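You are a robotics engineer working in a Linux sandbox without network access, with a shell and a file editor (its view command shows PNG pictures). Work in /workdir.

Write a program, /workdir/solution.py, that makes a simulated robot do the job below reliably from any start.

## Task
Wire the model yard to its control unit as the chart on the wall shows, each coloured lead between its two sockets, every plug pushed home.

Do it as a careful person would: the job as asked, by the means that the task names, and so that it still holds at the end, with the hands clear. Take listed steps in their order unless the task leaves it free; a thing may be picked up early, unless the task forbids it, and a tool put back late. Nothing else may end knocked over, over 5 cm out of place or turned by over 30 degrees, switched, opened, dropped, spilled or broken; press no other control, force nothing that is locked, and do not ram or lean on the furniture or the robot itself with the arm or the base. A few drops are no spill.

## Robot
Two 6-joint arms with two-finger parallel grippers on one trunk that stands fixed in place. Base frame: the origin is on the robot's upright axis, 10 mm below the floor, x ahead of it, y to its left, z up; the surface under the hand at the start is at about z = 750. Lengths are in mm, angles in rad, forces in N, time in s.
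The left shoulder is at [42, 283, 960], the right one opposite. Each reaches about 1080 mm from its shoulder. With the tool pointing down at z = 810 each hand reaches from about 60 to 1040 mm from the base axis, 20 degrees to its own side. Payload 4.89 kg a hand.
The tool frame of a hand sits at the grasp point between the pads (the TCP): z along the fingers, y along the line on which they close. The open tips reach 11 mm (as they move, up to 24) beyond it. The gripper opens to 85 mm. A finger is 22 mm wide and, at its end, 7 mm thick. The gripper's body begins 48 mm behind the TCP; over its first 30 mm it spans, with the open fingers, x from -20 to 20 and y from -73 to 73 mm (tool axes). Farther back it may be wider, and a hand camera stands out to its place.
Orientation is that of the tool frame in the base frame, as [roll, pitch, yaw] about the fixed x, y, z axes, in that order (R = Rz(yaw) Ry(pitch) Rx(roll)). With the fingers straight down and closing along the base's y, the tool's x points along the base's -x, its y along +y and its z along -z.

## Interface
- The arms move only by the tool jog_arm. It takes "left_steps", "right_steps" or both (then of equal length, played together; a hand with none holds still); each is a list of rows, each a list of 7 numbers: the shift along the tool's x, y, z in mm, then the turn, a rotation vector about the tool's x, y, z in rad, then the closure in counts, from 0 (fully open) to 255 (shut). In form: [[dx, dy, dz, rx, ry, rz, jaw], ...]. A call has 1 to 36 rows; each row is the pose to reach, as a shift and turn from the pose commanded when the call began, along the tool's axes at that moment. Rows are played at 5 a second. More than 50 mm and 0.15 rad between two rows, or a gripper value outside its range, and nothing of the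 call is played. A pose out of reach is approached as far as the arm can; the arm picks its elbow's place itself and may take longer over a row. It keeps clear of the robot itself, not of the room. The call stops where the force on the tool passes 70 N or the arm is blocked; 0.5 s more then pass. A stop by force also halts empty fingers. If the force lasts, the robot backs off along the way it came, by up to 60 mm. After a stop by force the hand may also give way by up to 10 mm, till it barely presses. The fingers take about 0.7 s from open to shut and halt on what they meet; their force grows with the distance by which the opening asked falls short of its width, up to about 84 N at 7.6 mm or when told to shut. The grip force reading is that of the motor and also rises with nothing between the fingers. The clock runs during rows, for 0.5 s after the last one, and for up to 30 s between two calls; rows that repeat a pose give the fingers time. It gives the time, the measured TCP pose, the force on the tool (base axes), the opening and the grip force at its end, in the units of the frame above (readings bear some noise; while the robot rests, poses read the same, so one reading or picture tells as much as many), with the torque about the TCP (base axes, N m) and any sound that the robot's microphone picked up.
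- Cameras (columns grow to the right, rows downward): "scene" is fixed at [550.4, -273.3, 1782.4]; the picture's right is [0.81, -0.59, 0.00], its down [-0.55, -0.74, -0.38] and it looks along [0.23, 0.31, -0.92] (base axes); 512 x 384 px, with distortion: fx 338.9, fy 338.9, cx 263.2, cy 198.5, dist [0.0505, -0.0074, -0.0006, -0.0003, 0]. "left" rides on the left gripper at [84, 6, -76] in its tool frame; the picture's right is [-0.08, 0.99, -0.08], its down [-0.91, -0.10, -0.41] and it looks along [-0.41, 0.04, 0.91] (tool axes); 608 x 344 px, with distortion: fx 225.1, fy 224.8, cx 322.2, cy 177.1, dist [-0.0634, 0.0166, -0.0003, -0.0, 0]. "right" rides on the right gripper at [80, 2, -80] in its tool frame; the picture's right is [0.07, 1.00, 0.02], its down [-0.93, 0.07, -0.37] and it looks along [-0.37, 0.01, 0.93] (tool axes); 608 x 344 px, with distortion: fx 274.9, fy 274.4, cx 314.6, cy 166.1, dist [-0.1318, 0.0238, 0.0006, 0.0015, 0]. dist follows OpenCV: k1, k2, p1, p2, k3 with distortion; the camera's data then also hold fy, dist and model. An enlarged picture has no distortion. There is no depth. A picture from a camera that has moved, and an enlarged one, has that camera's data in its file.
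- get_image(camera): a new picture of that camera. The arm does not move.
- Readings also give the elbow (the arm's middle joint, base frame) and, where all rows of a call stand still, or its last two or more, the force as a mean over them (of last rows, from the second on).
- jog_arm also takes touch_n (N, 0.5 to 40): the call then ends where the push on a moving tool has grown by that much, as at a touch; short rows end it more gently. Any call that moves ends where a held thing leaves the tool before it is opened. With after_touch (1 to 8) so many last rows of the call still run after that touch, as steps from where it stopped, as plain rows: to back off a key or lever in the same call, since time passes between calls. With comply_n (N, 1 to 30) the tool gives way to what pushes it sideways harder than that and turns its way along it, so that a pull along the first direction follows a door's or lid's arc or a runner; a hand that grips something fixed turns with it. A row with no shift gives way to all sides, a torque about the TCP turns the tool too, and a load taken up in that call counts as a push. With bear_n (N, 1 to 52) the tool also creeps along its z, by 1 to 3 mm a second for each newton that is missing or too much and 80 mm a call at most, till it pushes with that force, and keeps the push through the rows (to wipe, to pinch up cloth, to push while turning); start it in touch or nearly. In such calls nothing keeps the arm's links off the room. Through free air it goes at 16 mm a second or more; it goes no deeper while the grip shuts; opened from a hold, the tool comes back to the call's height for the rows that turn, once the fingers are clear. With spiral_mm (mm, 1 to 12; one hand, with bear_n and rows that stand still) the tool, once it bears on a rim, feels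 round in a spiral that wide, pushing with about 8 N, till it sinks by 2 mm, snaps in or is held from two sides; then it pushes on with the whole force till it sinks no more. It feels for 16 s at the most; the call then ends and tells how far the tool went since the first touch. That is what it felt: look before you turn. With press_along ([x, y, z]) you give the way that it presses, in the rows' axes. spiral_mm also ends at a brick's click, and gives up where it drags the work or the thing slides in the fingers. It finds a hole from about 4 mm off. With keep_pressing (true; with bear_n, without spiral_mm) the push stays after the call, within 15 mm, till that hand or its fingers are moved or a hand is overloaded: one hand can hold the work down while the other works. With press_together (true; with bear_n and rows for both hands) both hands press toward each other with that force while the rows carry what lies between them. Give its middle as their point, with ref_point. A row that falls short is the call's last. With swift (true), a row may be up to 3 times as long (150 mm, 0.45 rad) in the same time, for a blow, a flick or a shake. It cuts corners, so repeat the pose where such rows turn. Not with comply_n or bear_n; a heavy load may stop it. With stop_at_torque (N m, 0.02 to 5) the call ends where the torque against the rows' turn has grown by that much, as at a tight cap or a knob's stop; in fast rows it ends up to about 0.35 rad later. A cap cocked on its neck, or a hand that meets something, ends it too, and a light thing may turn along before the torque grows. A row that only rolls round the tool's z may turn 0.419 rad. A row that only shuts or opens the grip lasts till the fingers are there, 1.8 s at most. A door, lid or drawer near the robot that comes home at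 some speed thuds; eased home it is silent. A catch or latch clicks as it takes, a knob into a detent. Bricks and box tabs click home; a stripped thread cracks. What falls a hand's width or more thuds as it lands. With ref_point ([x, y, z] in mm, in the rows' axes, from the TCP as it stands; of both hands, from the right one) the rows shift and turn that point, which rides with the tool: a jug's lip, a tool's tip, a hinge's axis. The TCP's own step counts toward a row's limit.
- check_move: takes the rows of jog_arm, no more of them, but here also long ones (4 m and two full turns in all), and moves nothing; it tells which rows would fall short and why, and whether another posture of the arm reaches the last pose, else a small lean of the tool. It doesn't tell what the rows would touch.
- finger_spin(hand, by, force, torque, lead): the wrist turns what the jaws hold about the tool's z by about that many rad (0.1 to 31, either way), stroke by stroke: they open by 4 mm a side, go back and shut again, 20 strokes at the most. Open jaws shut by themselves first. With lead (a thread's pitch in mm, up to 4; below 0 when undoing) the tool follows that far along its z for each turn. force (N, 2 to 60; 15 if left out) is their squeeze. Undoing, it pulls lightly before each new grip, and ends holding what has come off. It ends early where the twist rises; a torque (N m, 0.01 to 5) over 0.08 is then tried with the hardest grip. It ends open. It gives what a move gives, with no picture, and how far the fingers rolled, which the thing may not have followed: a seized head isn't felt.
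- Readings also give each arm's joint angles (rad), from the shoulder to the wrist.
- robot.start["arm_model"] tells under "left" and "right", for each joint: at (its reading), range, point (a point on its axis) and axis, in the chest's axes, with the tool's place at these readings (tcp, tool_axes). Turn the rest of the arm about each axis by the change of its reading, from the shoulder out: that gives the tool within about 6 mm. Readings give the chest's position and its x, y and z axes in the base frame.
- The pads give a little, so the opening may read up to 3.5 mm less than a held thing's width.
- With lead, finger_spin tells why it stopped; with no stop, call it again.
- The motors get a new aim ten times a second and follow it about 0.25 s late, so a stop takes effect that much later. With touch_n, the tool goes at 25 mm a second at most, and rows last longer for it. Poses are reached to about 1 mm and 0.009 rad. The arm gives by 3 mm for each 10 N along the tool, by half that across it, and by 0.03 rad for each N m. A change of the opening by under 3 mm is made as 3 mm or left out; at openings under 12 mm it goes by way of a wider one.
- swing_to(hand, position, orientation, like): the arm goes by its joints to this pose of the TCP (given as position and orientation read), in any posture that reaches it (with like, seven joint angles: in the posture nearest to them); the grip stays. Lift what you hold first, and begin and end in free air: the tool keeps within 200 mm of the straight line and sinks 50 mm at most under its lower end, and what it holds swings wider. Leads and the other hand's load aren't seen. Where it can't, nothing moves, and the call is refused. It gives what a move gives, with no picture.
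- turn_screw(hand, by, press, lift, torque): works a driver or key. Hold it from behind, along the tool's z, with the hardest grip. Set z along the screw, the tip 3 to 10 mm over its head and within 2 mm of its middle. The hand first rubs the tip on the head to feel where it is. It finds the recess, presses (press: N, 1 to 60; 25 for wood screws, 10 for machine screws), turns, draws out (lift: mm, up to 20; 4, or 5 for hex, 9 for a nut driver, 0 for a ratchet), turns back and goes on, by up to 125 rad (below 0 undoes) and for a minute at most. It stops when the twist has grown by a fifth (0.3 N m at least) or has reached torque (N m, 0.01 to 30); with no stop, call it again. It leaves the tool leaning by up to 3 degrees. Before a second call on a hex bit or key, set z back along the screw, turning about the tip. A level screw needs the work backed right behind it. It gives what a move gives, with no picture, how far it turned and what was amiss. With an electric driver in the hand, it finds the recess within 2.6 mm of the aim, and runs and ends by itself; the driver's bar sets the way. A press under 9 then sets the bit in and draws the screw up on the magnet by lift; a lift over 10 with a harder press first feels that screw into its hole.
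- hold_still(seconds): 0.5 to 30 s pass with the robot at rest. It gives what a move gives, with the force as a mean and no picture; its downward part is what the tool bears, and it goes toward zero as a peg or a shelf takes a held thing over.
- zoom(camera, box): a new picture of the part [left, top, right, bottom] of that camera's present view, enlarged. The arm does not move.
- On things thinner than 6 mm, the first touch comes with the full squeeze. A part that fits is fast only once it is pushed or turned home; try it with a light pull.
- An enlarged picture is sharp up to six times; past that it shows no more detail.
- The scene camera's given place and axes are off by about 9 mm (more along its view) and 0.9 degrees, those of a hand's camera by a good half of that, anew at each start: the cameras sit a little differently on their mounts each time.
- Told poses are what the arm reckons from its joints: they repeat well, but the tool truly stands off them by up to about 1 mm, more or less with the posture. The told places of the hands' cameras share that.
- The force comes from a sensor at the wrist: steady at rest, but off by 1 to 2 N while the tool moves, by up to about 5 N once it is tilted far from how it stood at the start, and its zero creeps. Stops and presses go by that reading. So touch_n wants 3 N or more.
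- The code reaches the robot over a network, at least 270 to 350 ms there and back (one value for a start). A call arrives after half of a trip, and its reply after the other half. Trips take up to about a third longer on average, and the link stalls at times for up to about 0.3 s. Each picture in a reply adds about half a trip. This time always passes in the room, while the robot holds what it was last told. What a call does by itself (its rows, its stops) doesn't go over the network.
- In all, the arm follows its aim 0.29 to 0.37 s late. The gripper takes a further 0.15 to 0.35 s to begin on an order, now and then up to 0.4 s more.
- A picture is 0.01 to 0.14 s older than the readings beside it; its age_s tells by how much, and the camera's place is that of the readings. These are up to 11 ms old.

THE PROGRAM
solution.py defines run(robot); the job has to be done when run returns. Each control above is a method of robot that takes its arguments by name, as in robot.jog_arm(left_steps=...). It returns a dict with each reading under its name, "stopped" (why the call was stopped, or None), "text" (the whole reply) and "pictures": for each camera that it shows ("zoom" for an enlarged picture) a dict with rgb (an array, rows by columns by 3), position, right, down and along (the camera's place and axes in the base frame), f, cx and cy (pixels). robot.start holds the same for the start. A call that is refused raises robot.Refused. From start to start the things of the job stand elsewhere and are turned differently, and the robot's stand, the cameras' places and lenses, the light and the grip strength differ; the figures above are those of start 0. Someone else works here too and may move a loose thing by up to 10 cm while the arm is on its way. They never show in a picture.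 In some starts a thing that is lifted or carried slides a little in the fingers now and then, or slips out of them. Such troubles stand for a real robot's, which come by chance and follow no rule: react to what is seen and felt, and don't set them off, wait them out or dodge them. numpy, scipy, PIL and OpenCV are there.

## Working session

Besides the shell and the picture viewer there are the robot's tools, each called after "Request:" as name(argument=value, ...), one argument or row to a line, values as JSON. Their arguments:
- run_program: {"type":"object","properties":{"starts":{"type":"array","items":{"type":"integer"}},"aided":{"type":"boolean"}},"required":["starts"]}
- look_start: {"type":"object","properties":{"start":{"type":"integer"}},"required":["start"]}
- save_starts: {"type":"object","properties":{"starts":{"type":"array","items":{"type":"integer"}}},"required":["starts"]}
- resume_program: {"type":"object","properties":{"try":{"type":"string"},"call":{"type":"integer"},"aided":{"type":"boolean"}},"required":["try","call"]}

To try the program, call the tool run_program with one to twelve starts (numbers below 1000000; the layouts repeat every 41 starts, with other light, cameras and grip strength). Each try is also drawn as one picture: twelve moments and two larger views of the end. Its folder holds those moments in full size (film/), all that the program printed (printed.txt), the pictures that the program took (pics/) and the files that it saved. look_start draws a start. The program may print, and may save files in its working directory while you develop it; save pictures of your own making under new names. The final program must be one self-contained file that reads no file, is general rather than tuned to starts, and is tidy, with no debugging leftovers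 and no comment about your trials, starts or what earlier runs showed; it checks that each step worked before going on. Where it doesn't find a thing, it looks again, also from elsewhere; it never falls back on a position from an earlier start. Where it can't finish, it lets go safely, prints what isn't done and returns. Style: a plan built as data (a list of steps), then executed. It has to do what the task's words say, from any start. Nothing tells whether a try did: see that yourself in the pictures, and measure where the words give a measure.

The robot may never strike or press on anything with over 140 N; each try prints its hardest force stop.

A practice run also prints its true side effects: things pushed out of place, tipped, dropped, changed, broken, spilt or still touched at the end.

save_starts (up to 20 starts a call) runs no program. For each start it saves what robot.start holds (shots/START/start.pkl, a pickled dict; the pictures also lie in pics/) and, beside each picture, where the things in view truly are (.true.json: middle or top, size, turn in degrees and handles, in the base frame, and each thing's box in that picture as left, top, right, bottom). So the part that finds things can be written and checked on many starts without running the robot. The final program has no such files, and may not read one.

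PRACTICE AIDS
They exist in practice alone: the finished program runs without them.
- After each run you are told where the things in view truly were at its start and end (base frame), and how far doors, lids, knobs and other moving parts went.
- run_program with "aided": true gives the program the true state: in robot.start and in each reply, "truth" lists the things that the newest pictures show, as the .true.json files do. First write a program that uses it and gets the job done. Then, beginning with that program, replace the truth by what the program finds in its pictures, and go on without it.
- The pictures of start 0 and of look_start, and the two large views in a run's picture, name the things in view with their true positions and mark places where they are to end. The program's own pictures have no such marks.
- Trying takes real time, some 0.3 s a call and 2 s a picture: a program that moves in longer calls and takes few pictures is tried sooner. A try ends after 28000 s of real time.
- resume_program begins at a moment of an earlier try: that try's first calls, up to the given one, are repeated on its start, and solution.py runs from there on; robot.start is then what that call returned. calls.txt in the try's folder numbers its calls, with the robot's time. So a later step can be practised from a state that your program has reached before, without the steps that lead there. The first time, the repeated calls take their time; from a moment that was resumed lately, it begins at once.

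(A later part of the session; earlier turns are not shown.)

```bash
cd /workdir; ls -R runs/003_start0 | head -60; cut -c1-400 runs/003_start0/printed.txt | grep -v '^left_\|^right_\|^chest' | head -40; cat runs/003_start0/calls.txt | cut -c1-200
cat > mont.py <<'EOF'
import sys, cv2, numpy as np
def mont(files,out,cols=3,rot=False,scale=1.0,label=True):
    ims=[cv2.imread(f) if isinstance(f,str) else f for f in files]
    if rot: ims=[i[::-1,::-1].copy() for i in ims]
    if scale!=1: ims=[cv2.resize(i,None,fx=scale,fy=scale,interpolation=cv2.INTER_AREA if scale<1 else cv2.INTER_CUBIC) for i in ims]
    h=max(i.shape[0] for i in ims); w=max(i.shape[1] for i in ims)
    rows=(len(ims)+cols-1)//cols
    m=np.zeros((rows*h,cols*w,3),np.uint8)
    for k,i in enumerate(ims):
        y,x=(k//cols)*h,(k%cols)*w
        m[y:y+i.shape[0],x:x+i.shape[1]]=i
        if label and isinstance(files[k],str): cv2.putText(m,files[k].split('/')[-1][:-4],(x+3,y+14),0,0.5,(255,0,255),1)
    cv2.imwrite(out,m)
if __name__=='__main__':
    import argparse
    a=argparse.ArgumentParser(); a.add_argument('f',nargs='+'); a.add_argument('-c',type=int,default=3); a.add_argument('-r',action='store_true'); a.add_argument('-s',type=float,default=1); a.add_argument('-o',default='view/m.png')
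    a=a.parse_args(); mont(a.f,a.o,a.c,a.r,a.s)
EOF
python3 mont.py -r $(ls runs/003_start0/pics/*.png | grep -v 000_)
```

```text
runs/003_start0:
calls.txt
film
film.png
log.pkl
pics
printed.txt
solution.py

runs/003_start0/film:
00_0s.png
01_0s.png
02_5s.png
03_5s.png
04_5s.png
05_10s.png
06_10s.png
07_16s.png
08_16s.png
09_16s.png
10_17s.png
11_17s.png

runs/003_start0/pics:
000_left.json
000_left.png
000_right.json
000_right.png
000_scene.json
000_scene.png
001_zoom.json
001_zoom.png
005_right.json
005_right.png
006_zoom.json
006_zoom.png
007_zoom.json
007_zoom.png
008_zoom.json
008_zoom.png
009_zoom.json
009_zoom.png
011_right.json
011_right.png
012_zoom.json
012_zoom.png
015_right.json
015_right.png
018_right.json
018_right.png
[{'name': 'green lead', 'centre': [583.0, 282.0, 752.0], 'corners': [[511.0, 285.0, 752.0], [655.0, 223.0, 756.0], [675.0, 275.0, 756.0], [529.0, 326.0, 752.0]], 'top_z': 756.0}, {'name': 'green plug', 'centre': [695.0, 267.0, 756.0], 'size': [12.0, 12.0, 47.0], 'yaw': -112.0, 'tilt': 90, 'foot_top_z': [750.0, 762.0]}, {'name': 'green plug', 'centre': [675.0, 215.0, 756.0], 'size': [12.0, 12.0, 47
pic 0.6369738578796387 ['stopped', 'text', '2.29 times; it has an f, cx and cy of its own', 'truth', 'pictures'] {'zoom': {'position': array([ 550.4, -273.3, 1782.4]), 'right': array([ 0.8054, -0.5927,  0.    ]), 'down': array([-0.5481, -0.7449, -0.3803]), 'along': array([ 0.2254,  0.3063, -0.9249]), 'f': 776.4, 'cx': -51.7, 'cy': 402.8, 'age_s': 0.035, 'rgb': (384, 512, 3)}}
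move 1.6137166023254395 [514, 400, 1071] [512.8, 400.2, 1071.2] None []
time: 2.6
left joints allow a turn about the tool's z of: [2.793, -3.316]
move 1.9011526107788086 [780, -130, 900] [779.1, -129.4, 900.3] None []
pic 1.0763742923736572 ['stopped', 'text', 'taken', 'truth', 'pictures'] {'right': {'position': array([ 670.2, -127.5,  931.2]), 'right': array([-0.0481,  0.9979, -0.0448]), 'down': array([0.6376, 0.0651, 0.7676]), 'along': array([ 0.7689,  0.0085, -0.6392]), 'f': 274.9, 'cx': 314.6, 'cy': 166.1, 'fy': 274.4, 'dist': array([-0.1318,  0.0238,  0.0006,  0.0015,  0.    ]), 'model': 'radial', 'age_s':
taken
pic 0.5823609828948975 ['stopped', 'text', '1.89 times; it has an f, cx and cy of its own', 'truth', 'pictures'] {'zoom': {'position': array([ 670.2, -127.7,  931.2]), 'right': array([-0.0481,  0.9979, -0.0446]), 'down': array([0.6373, 0.065 , 0.7679]), 'along': array([ 0.7691,  0.0086, -0.639 ]), 'f': 520.6, 'cx': 337.1, 'cy': 217.1, 'age_s': 0.049, 'rgb': (346, 608, 3)}}
1.89 times; it has an f, cx and cy of its own
pic 0.5429491996765137 ['stopped', 'text', '1.64 times; it has an f, cx and cy of its own', 'truth', 'pictures'] {'zoom': {'position': array([ 670.2, -127.7,  931.2]), 'right': array([-0.0481,  0.9979, -0.0446]), 'down': array([0.6373, 0.065 , 0.7678]), 'along': array([ 0.7691,  0.0085, -0.639 ]), 'f': 452.2, 'cx': 631.9, 'cy': 216.2, 'age_s': 0.022, 'rgb': (346, 608, 3)}}
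pic 0.5719594955444336 ['stopped', 'text', '1.72 times; it has an f, cx and cy of its own', 'truth', 'pictures'] {'zoom': {'position': array([ 670.2, -127.6,  931.2]), 'right': array([-0.0481,  0.9979, -0.0446]), 'down': array([0.6373, 0.065 , 0.7678]), 'along': array([ 0.7691,  0.0085, -0.639 ]), 'f': 472.0, 'cx': 11.7, 'cy': 217.1, 'age_s': 0.049, 'rgb': (346, 608, 3)}}
pic 0.6057720184326172 ['stopped', 'text', '3.40 times; it has an f, cx and cy of its own', 'truth', 'pictures'] {'zoom': {'position': array([ 670.2, -127.6,  931.2]), 'right': array([-0.0481,  0.9979, -0.0446]), 'down': array([0.6374, 0.065 , 0.7678]), 'along': array([ 0.7691,  0.0086, -0.639 ]), 'f': 935.8, 'cx': 354.8, 'cy': 194.1, 'age_s': 0.039, 'rgb': (346, 608, 3)}}
move 1.3999965190887451 [760, -215, 830] [760.9, -215.1, 830.5] None []
pic 0.8190872669219971 ['stopped', 'text', 'taken', 'truth', 'pictures'] {'right': {'position': array([ 680.4, -214.1,  910. ]), 'right': array([-0.0709,  0.9974, -0.0144]), 'down': array([0.927 , 0.0712, 0.3681]), 'along': array([ 0.3682,  0.0127, -0.9297]), 'f': 274.9, 'cx': 314.6, 'cy': 166.1, 'fy': 274.4, 'dist': array([-0.1318,  0.0238,  0.0006,  0.0015,  0.    ]), 'model': 'radial', 'age_s':
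pic 0.6552493572235107 ['stopped', 'text', '2.55 times; it has an f, cx and cy of its own', 'truth', 'pictures'] {'zoom': {'position': array([ 680.3, -214. ,  909.9]), 'right': array([-0.071 ,  0.9973, -0.0148]), 'down': array([0.9269, 0.0714, 0.3683]), 'along': array([ 0.3684,  0.0124, -0.9296]), 'f': 700.9, 'cx': 303.5, 'cy': 122.1, 'age_s': 0.027, 'rgb': (346, 608, 3)}}
move 1.4498121738433838 [760, -215, 830] [759.9, -215.6, 829.2] None []
time: 12.4
right joints allow a turn about the tool's z of: [2.967, -3.142]
pic 0.5993874073028564 ['stopped', 'text', 'taken', 'truth', 'pictures'] {'right': {'position': array([ 679.5, -213.6,  909.5]), 'right': array([-0.0708,  0.9972, -0.0203]), 'down': array([0.9283, 0.0733, 0.3646]), 'along': array([ 0.365,  0.007, -0.931]), 'f': 274.9, 'cx': 314.6, 'cy': 166.1, 'fy': 274.4, 'dist': array([-0.1318,  0.0238,  0.0006,  0.0015,  0.    ]), 'model': 'radial', 'age_s': 0.
move 2.481797218322754 [750, -130, 1000] [749.8, -130.3, 1000.4] None []
pic 1.0431098937988281 ['stopped', 'text', 'taken', 'truth', 'pictures'] {'right': {'position': array([ 641.9, -127.9,  964.7]), 'right': array([-0.0151,  0.998 , -0.0608]), 'down': array([0.0954, 0.062 , 0.9935]), 'along': array([ 0.9953,  0.0092, -0.0962]), 'f': 274.9, 'cx': 314.6, 'cy': 166.1, 'fy': 274.4, 'dist': array([-0.1318,  0.0238,  0.0006,  0.0015,  0.    ]), 'model': 'radial', 'age_s':
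1 0.2 s zoom
2 2.6 s jog_arm
3 5.4 s jog_arm
4 5.7 s get_image
5 6.2 s zoom
6 6.6 s zoom
7 7.1 s zoom
8 7.5 s zoom
9 9.7 s jog_arm
10 10.0 s get_image
11 10.5 s zoom
12 12.4 s jog_arm
13 12.8 s get_image
14 16.4 s jog_arm
15 16.7 s get_image
```

View /workdir/view/m.png

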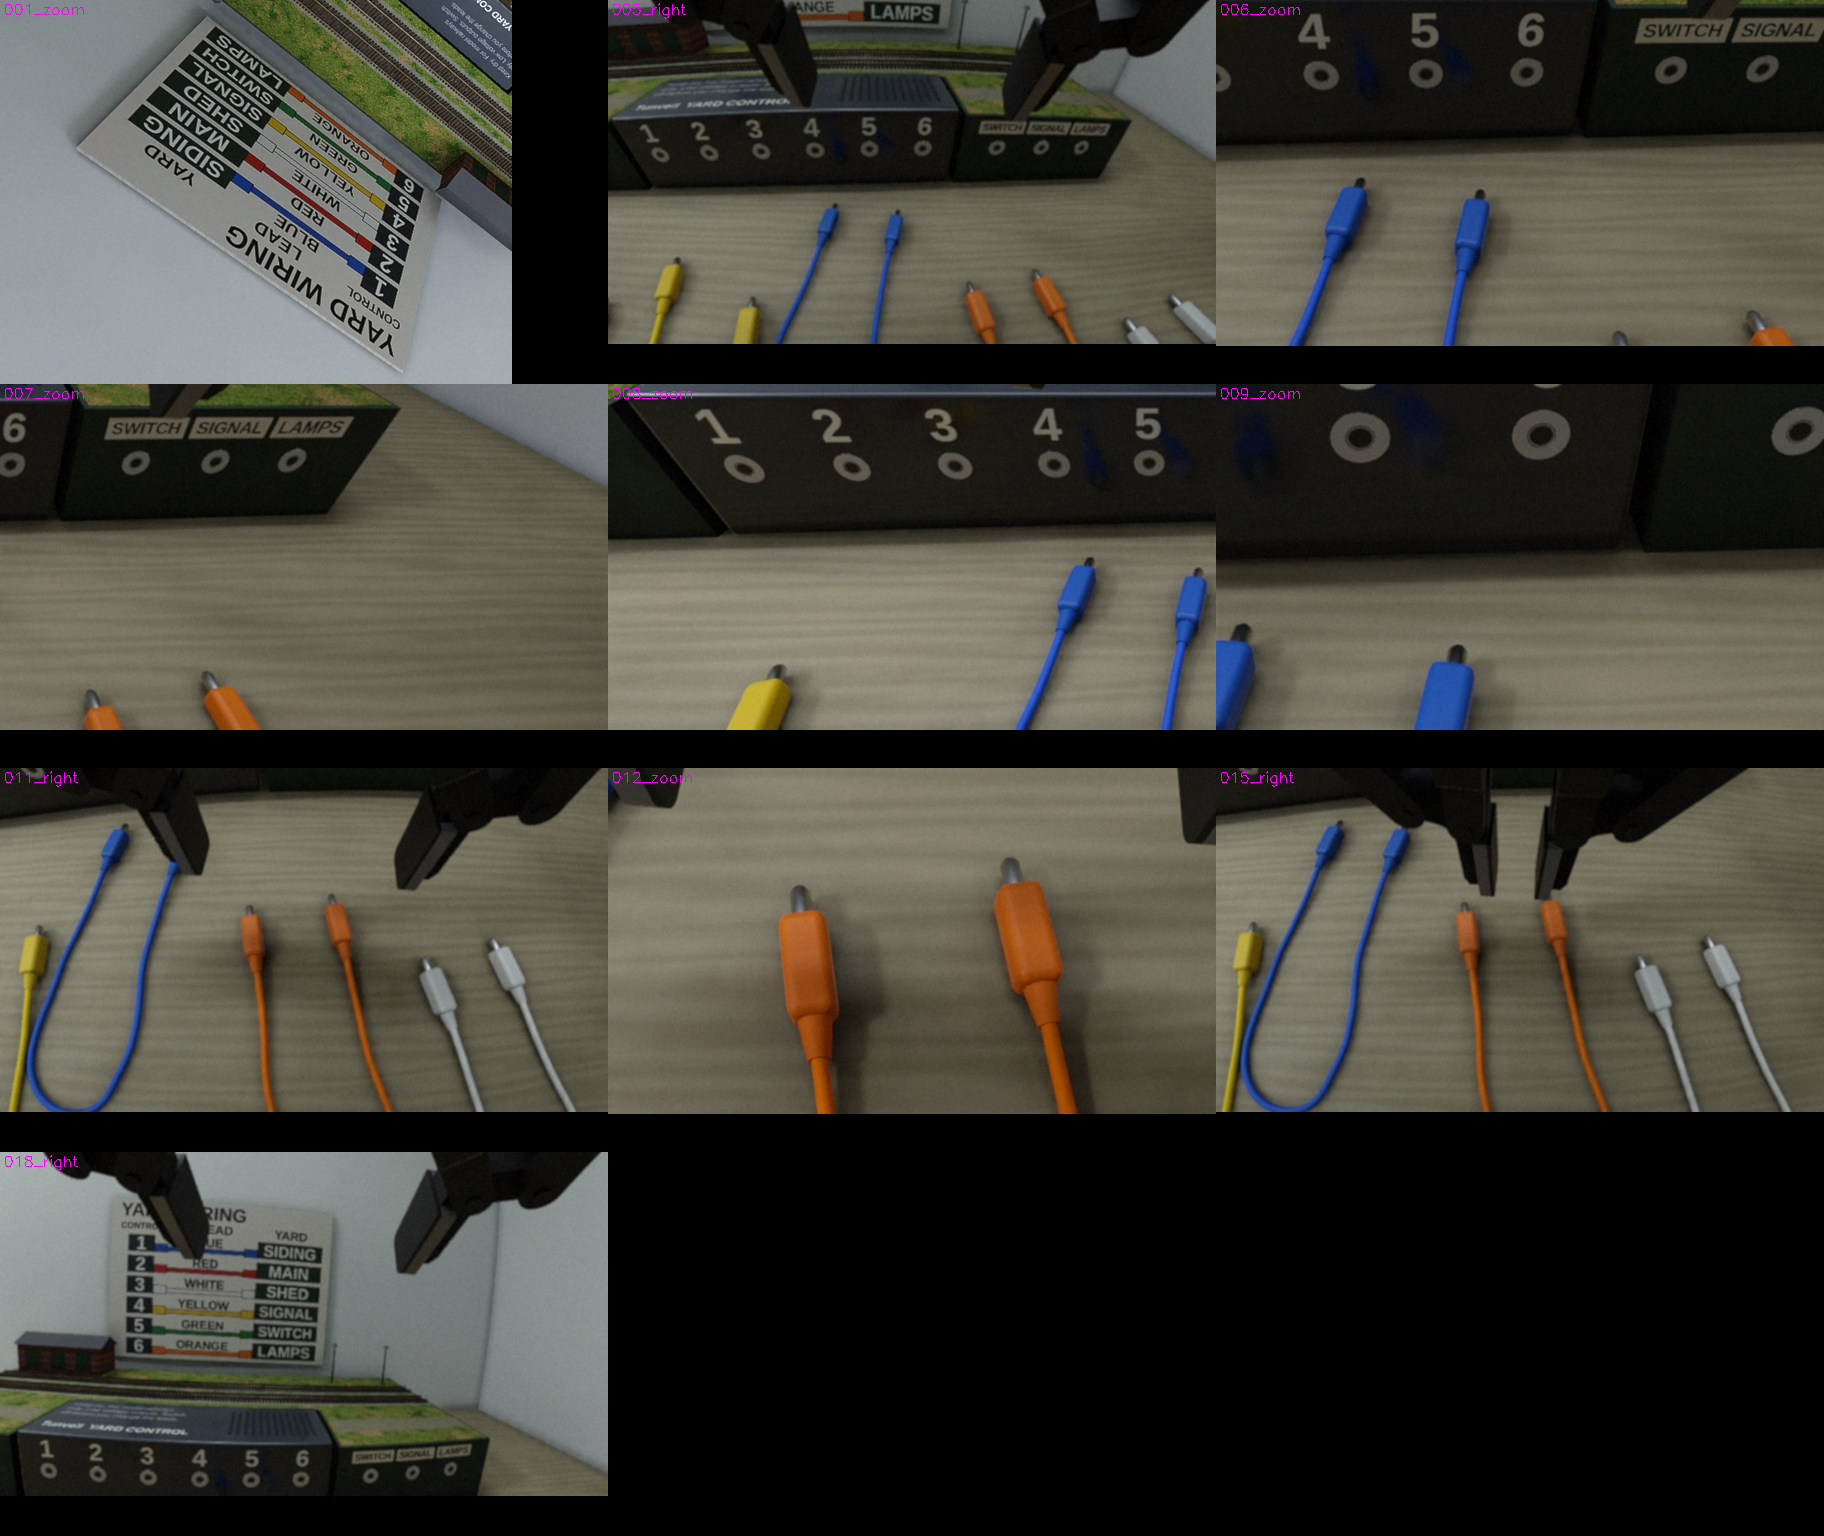

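View /workdir/runs/003_start0/film.png

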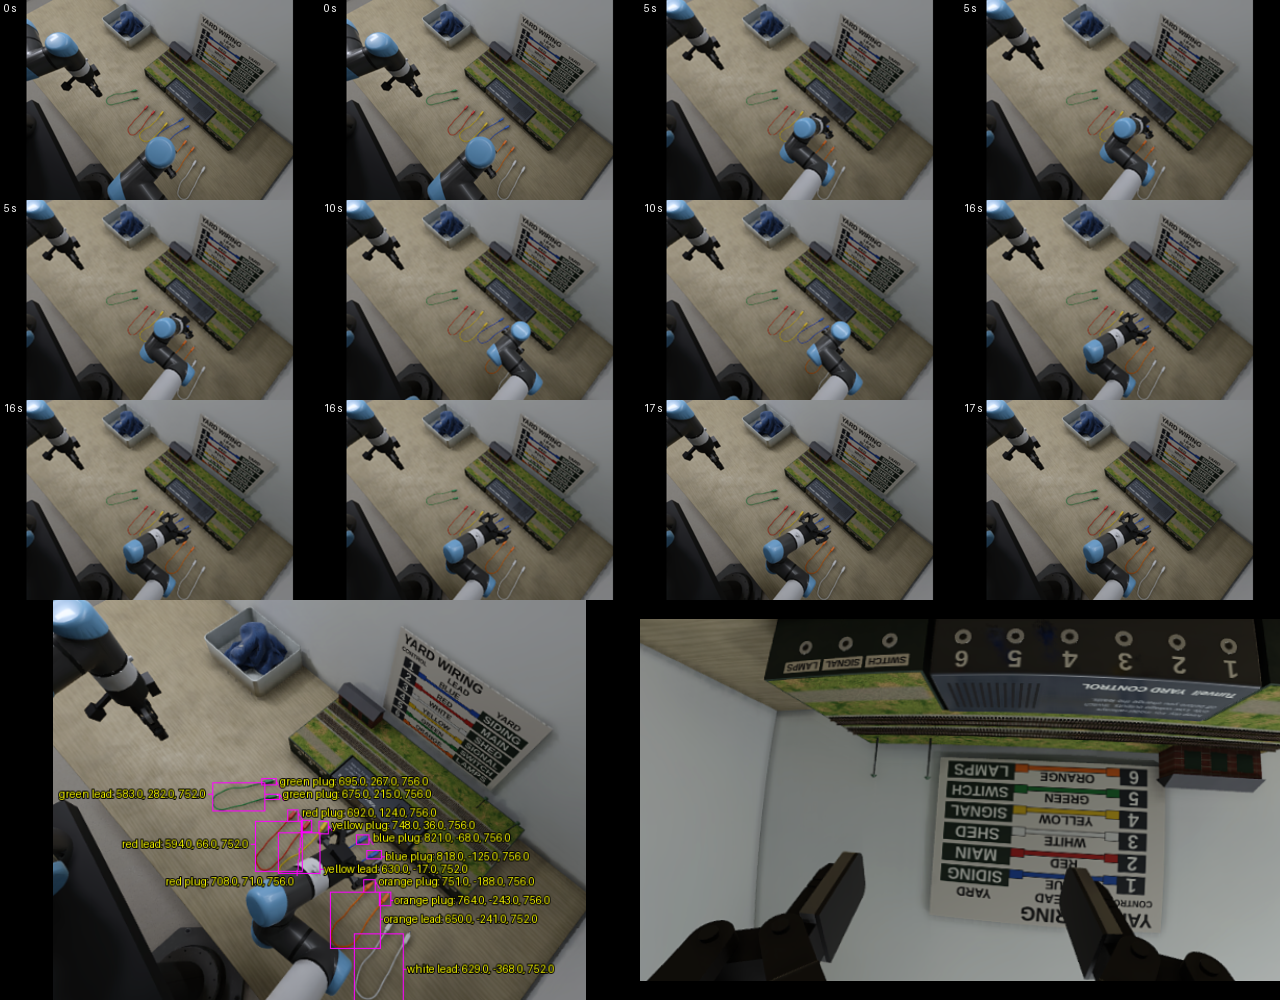

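```bash
cd /workdir; cat > devcam.py <<'EOF'
import numpy as np, cv2, json, pickle
class Cam:
    def __init__(s,d):
        s.rgb=d.get('rgb'); s.p=np.array(d['position'],float)
        s.R=np.array([d['right'],d['down'],d['along']],float).T
        s.K=np.array([[d['f'],0,d['cx']],[0,d.get('fy',d['f']),d['cy']],[0,0,1.]]); s.dist=np.array(d.get('dist',np.zeros(5)),float)
    def proj(s,P):
        q=(np.asarray(P,float)-s.p)@s.R; z=np.maximum(q[...,2],1e-3); x=q[...,0]/z; y=q[...,1]/z
        k1,k2,p1,p2,_=s.dist; r2=x*x+y*y; g=1+k1*r2+k2*r2*r2
        xd=x*g+2*p1*x*y+p2*(r2+2*x*x); yd=y*g+p1*(r2+2*y*y)+2*p2*x*y
        return np.stack([xd*s.K[0,0]+s.K[0,2],yd*s.K[1,1]+s.K[1,2]],-1)
    def ray(s,uv):
        n=cv2.undistortPoints(np.array(uv,float).reshape(-1,1,2),s.K,s.dist).reshape(-1,2)
        d=np.c_[n,np.ones(len(n))]@s.R.T; return d/np.linalg.norm(d,axis=1)[:,None]
    def onz(s,uv,z):
        d=s.ray(uv); return s.p+d*((z-s.p[2])/d[:,2])[:,None]
def load(f):
    d=json.load(open(f[:-4]+'.json')); d['rgb']=cv2.imread(f)[:,:,::-1].copy(); return d
def tri(cs,uvs):
    A=np.zeros((3,3)); b=np.zeros(3)
    for c,uv in zip(cs,uvs):
        d=c.ray([uv])[0]; M=np.eye(3)-np.outer(d,d); A+=M; b+=M@c.p
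    return np.linalg.solve(A,b)
EOF
python3 -c "
from devcam import *
from mont import mont
a=Cam(load('runs/003_start0/pics/005_right.png')); b=Cam(load('runs/003_start0/pics/018_right.png'))
pa=[(660,155),(709,152),(761,151),(815,150),(869,148),(923,148),(996,147),(1041,147),(1081,147),(1130,118),(955,112),(618,118)]
pb=[(48,1471),(97,1474),(148,1477),(200,1479),(251,1480),(301,1479),(371,1475),(412,1473),(450,1469),(489,1437),(332,1441),(18,1432)]
for u,v in zip(pa,pb):
    print(tri([a,b],[(607-(u[0]-608),343-u[1]),(607-v[0],343-(v[1]-1152))]).round(1))
ims=[]
tz=[750,747,746,737,737,746,737,735,741,748,735,732]
for s in range(12):
    c=Cam(load(f'shots/{s}/pics/000_scene.png'))
    X,Y=np.meshgrid(np.arange(1250,250,-3.),np.arange(700,-800,-3.),indexing='ij')
    uv=c.proj(np.stack([X,Y,X*0+tz[s]],-1)).astype(np.float32)
    im=cv2.remap(c.rgb[:,:,::-1],uv[...,0],uv[...,1],1).copy()
    for y in range(-800,700,200): cv2.line(im,(int((700-y)/3),0),(int((700-y)/3),400),(0,255,255) if y==0 else (90,90,90),1)
    for x in range(400,1300,200): cv2.line(im,(0,int((1250-x)/3)),(500,int((1250-x)/3)),(0,255,255) if x==800 else (90,90,90),1)
    ims.append(im)
mont(ims,'view/m.png',4)
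"
```

```text
[856.  105.2 786.9]
[868.7  60.  783.7]
[880.5  11.6 780. ]
[903.4 -34.9 768.5]
[942.2 -85.6 747.1]
[ 954.  -148.8  744.6]
[ 928.1 -228.   770.8]
[ 897.8 -261.6  794. ]
[ 902.4 -307.3  795.5]
[ 921.7 -362.8  824.4]
[1047.5 -198.4  750.8]
[875.6 158.1 813.3]
```

View /workdir/view/m.png

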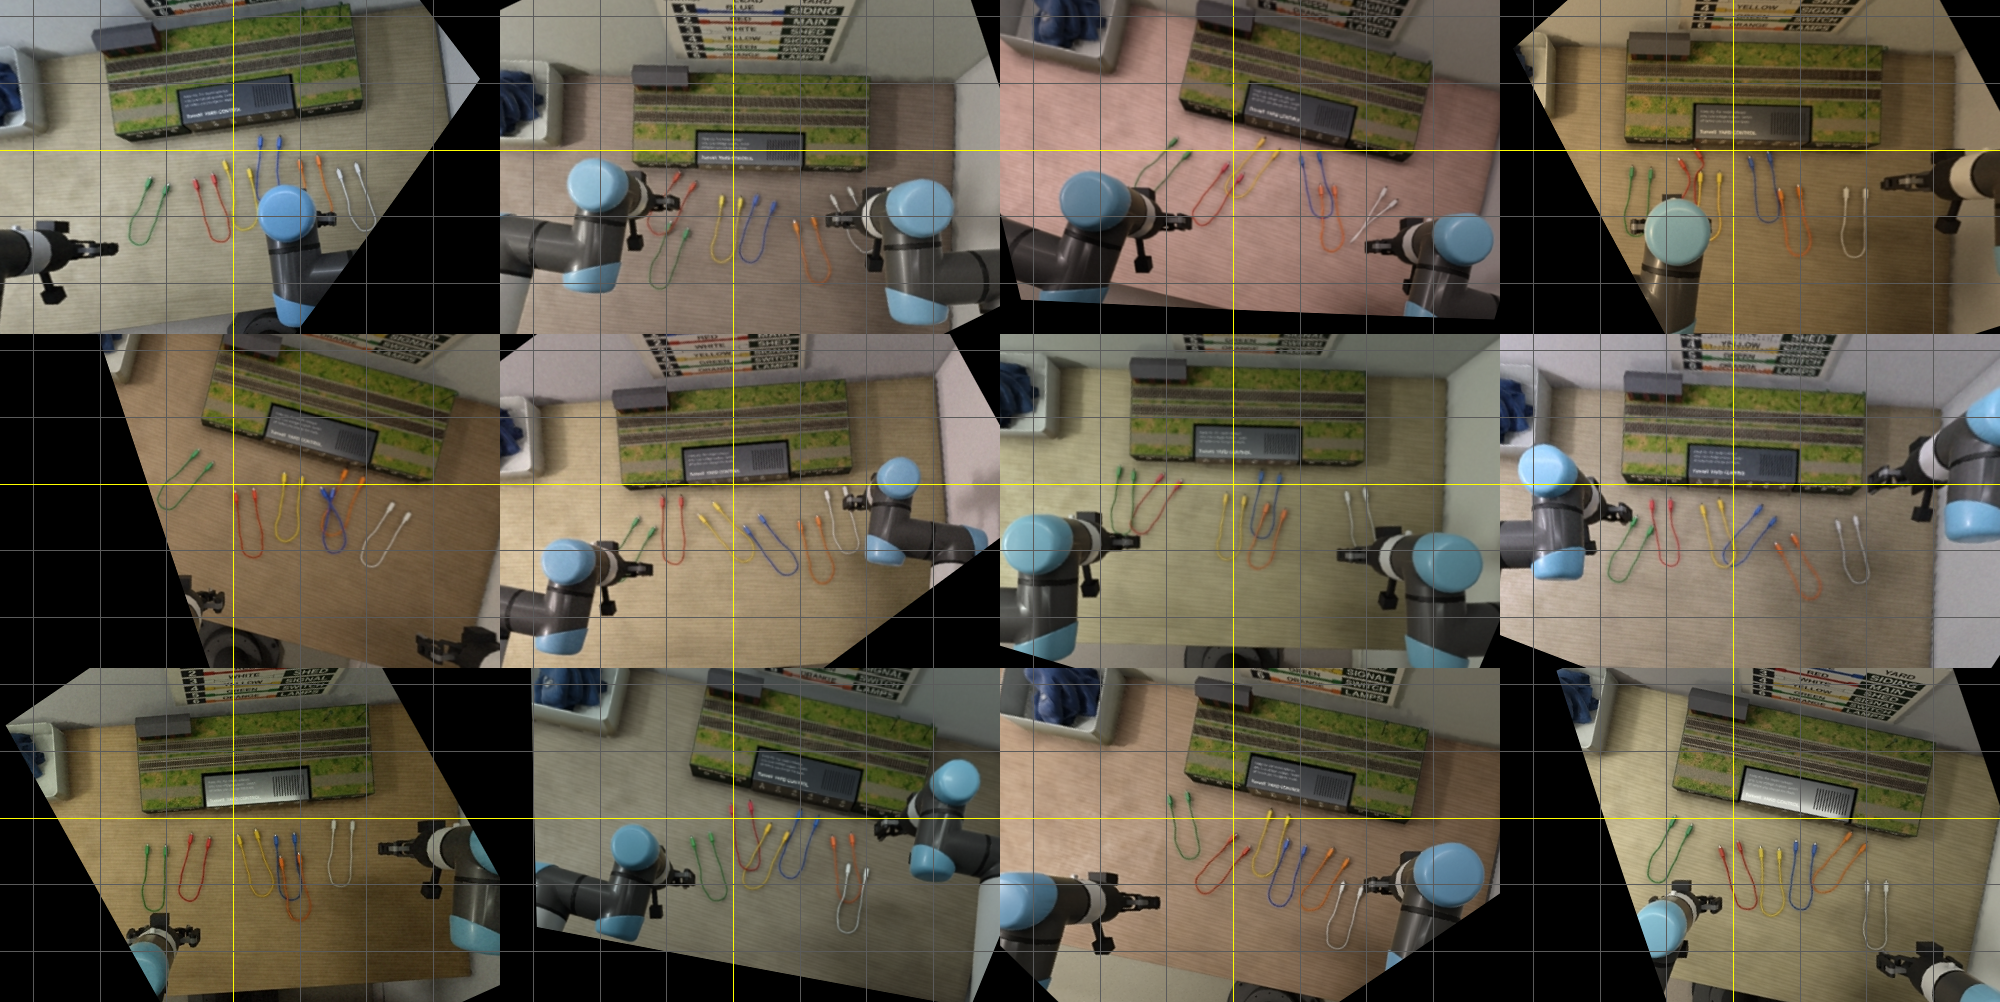

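```bash
cd /workdir; cat > solution.py <<'EOF'
import numpy as np, pickle, time
from scipy.spatial.transform import Rotation as Rot
DOWN=np.array([[-1,0,0],[0,1,0],[0,0,-1.]])
def toolR(yaw=0,pitch=0):
    return Rot.from_euler('z',yaw).as_matrix()@Rot.from_euler('y',-pitch).as_matrix()@DOWN
class B:
    def __init__(s,robot):
        s.r=robot; s.last=robot.start; s.log=[]
    def pose(s,h):
        return np.array(s.last[h+'_position']),Rot.from_euler('xyz',s.last[h+'_orientation']).as_matrix()
    def move(s,T,jaw=255,**kw):
        D={}
        for h,(p,R) in T.items():
            p0,R0=s.pose(h)
            D[h]=R0.T@(np.array(p)-p0), Rot.from_matrix(R0.T@R).as_rotvec()
        n=max(int(max(np.linalg.norm(d)/30,np.linalg.norm(w)/0.1))+1 for d,w in D.values())
        s.last=s.r.jog_arm(**{h+'_steps':[list(d*k/n)+list(w*k/n)+[jaw] for k in range(1,n+1)] for h,(d,w) in D.items()},**kw)
    def pic(s,c,box=None):
        r=s.r.get_image(camera=c) if box is None else s.r.zoom(camera=c,box=box)
        s.log.append((c,box,list(r['pictures'].values())[0],{k:v for k,v in s.last.items() if k!='pictures'}))
        return r
def run(robot):
    b=B(robot)
    b.move({'left':([560,130,1040],toolR(0,0.55)),'right':([560,-250,1040],toolR(0,0.55))})
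    for h in ('left','right'):
        b.pic(h); b.pic(h,[80,90,360,250]); b.pic(h,[250,90,530,250])
    b.move({'left':([560,130,1040],toolR(0,0.)),'right':([560,-250,1040],toolR(0,0.))})
    for h in ('left','right'):
        b.pic(h)
    pickle.dump(b.log,open('log.pkl','wb'))
EOF
```

```text
(no output)
```

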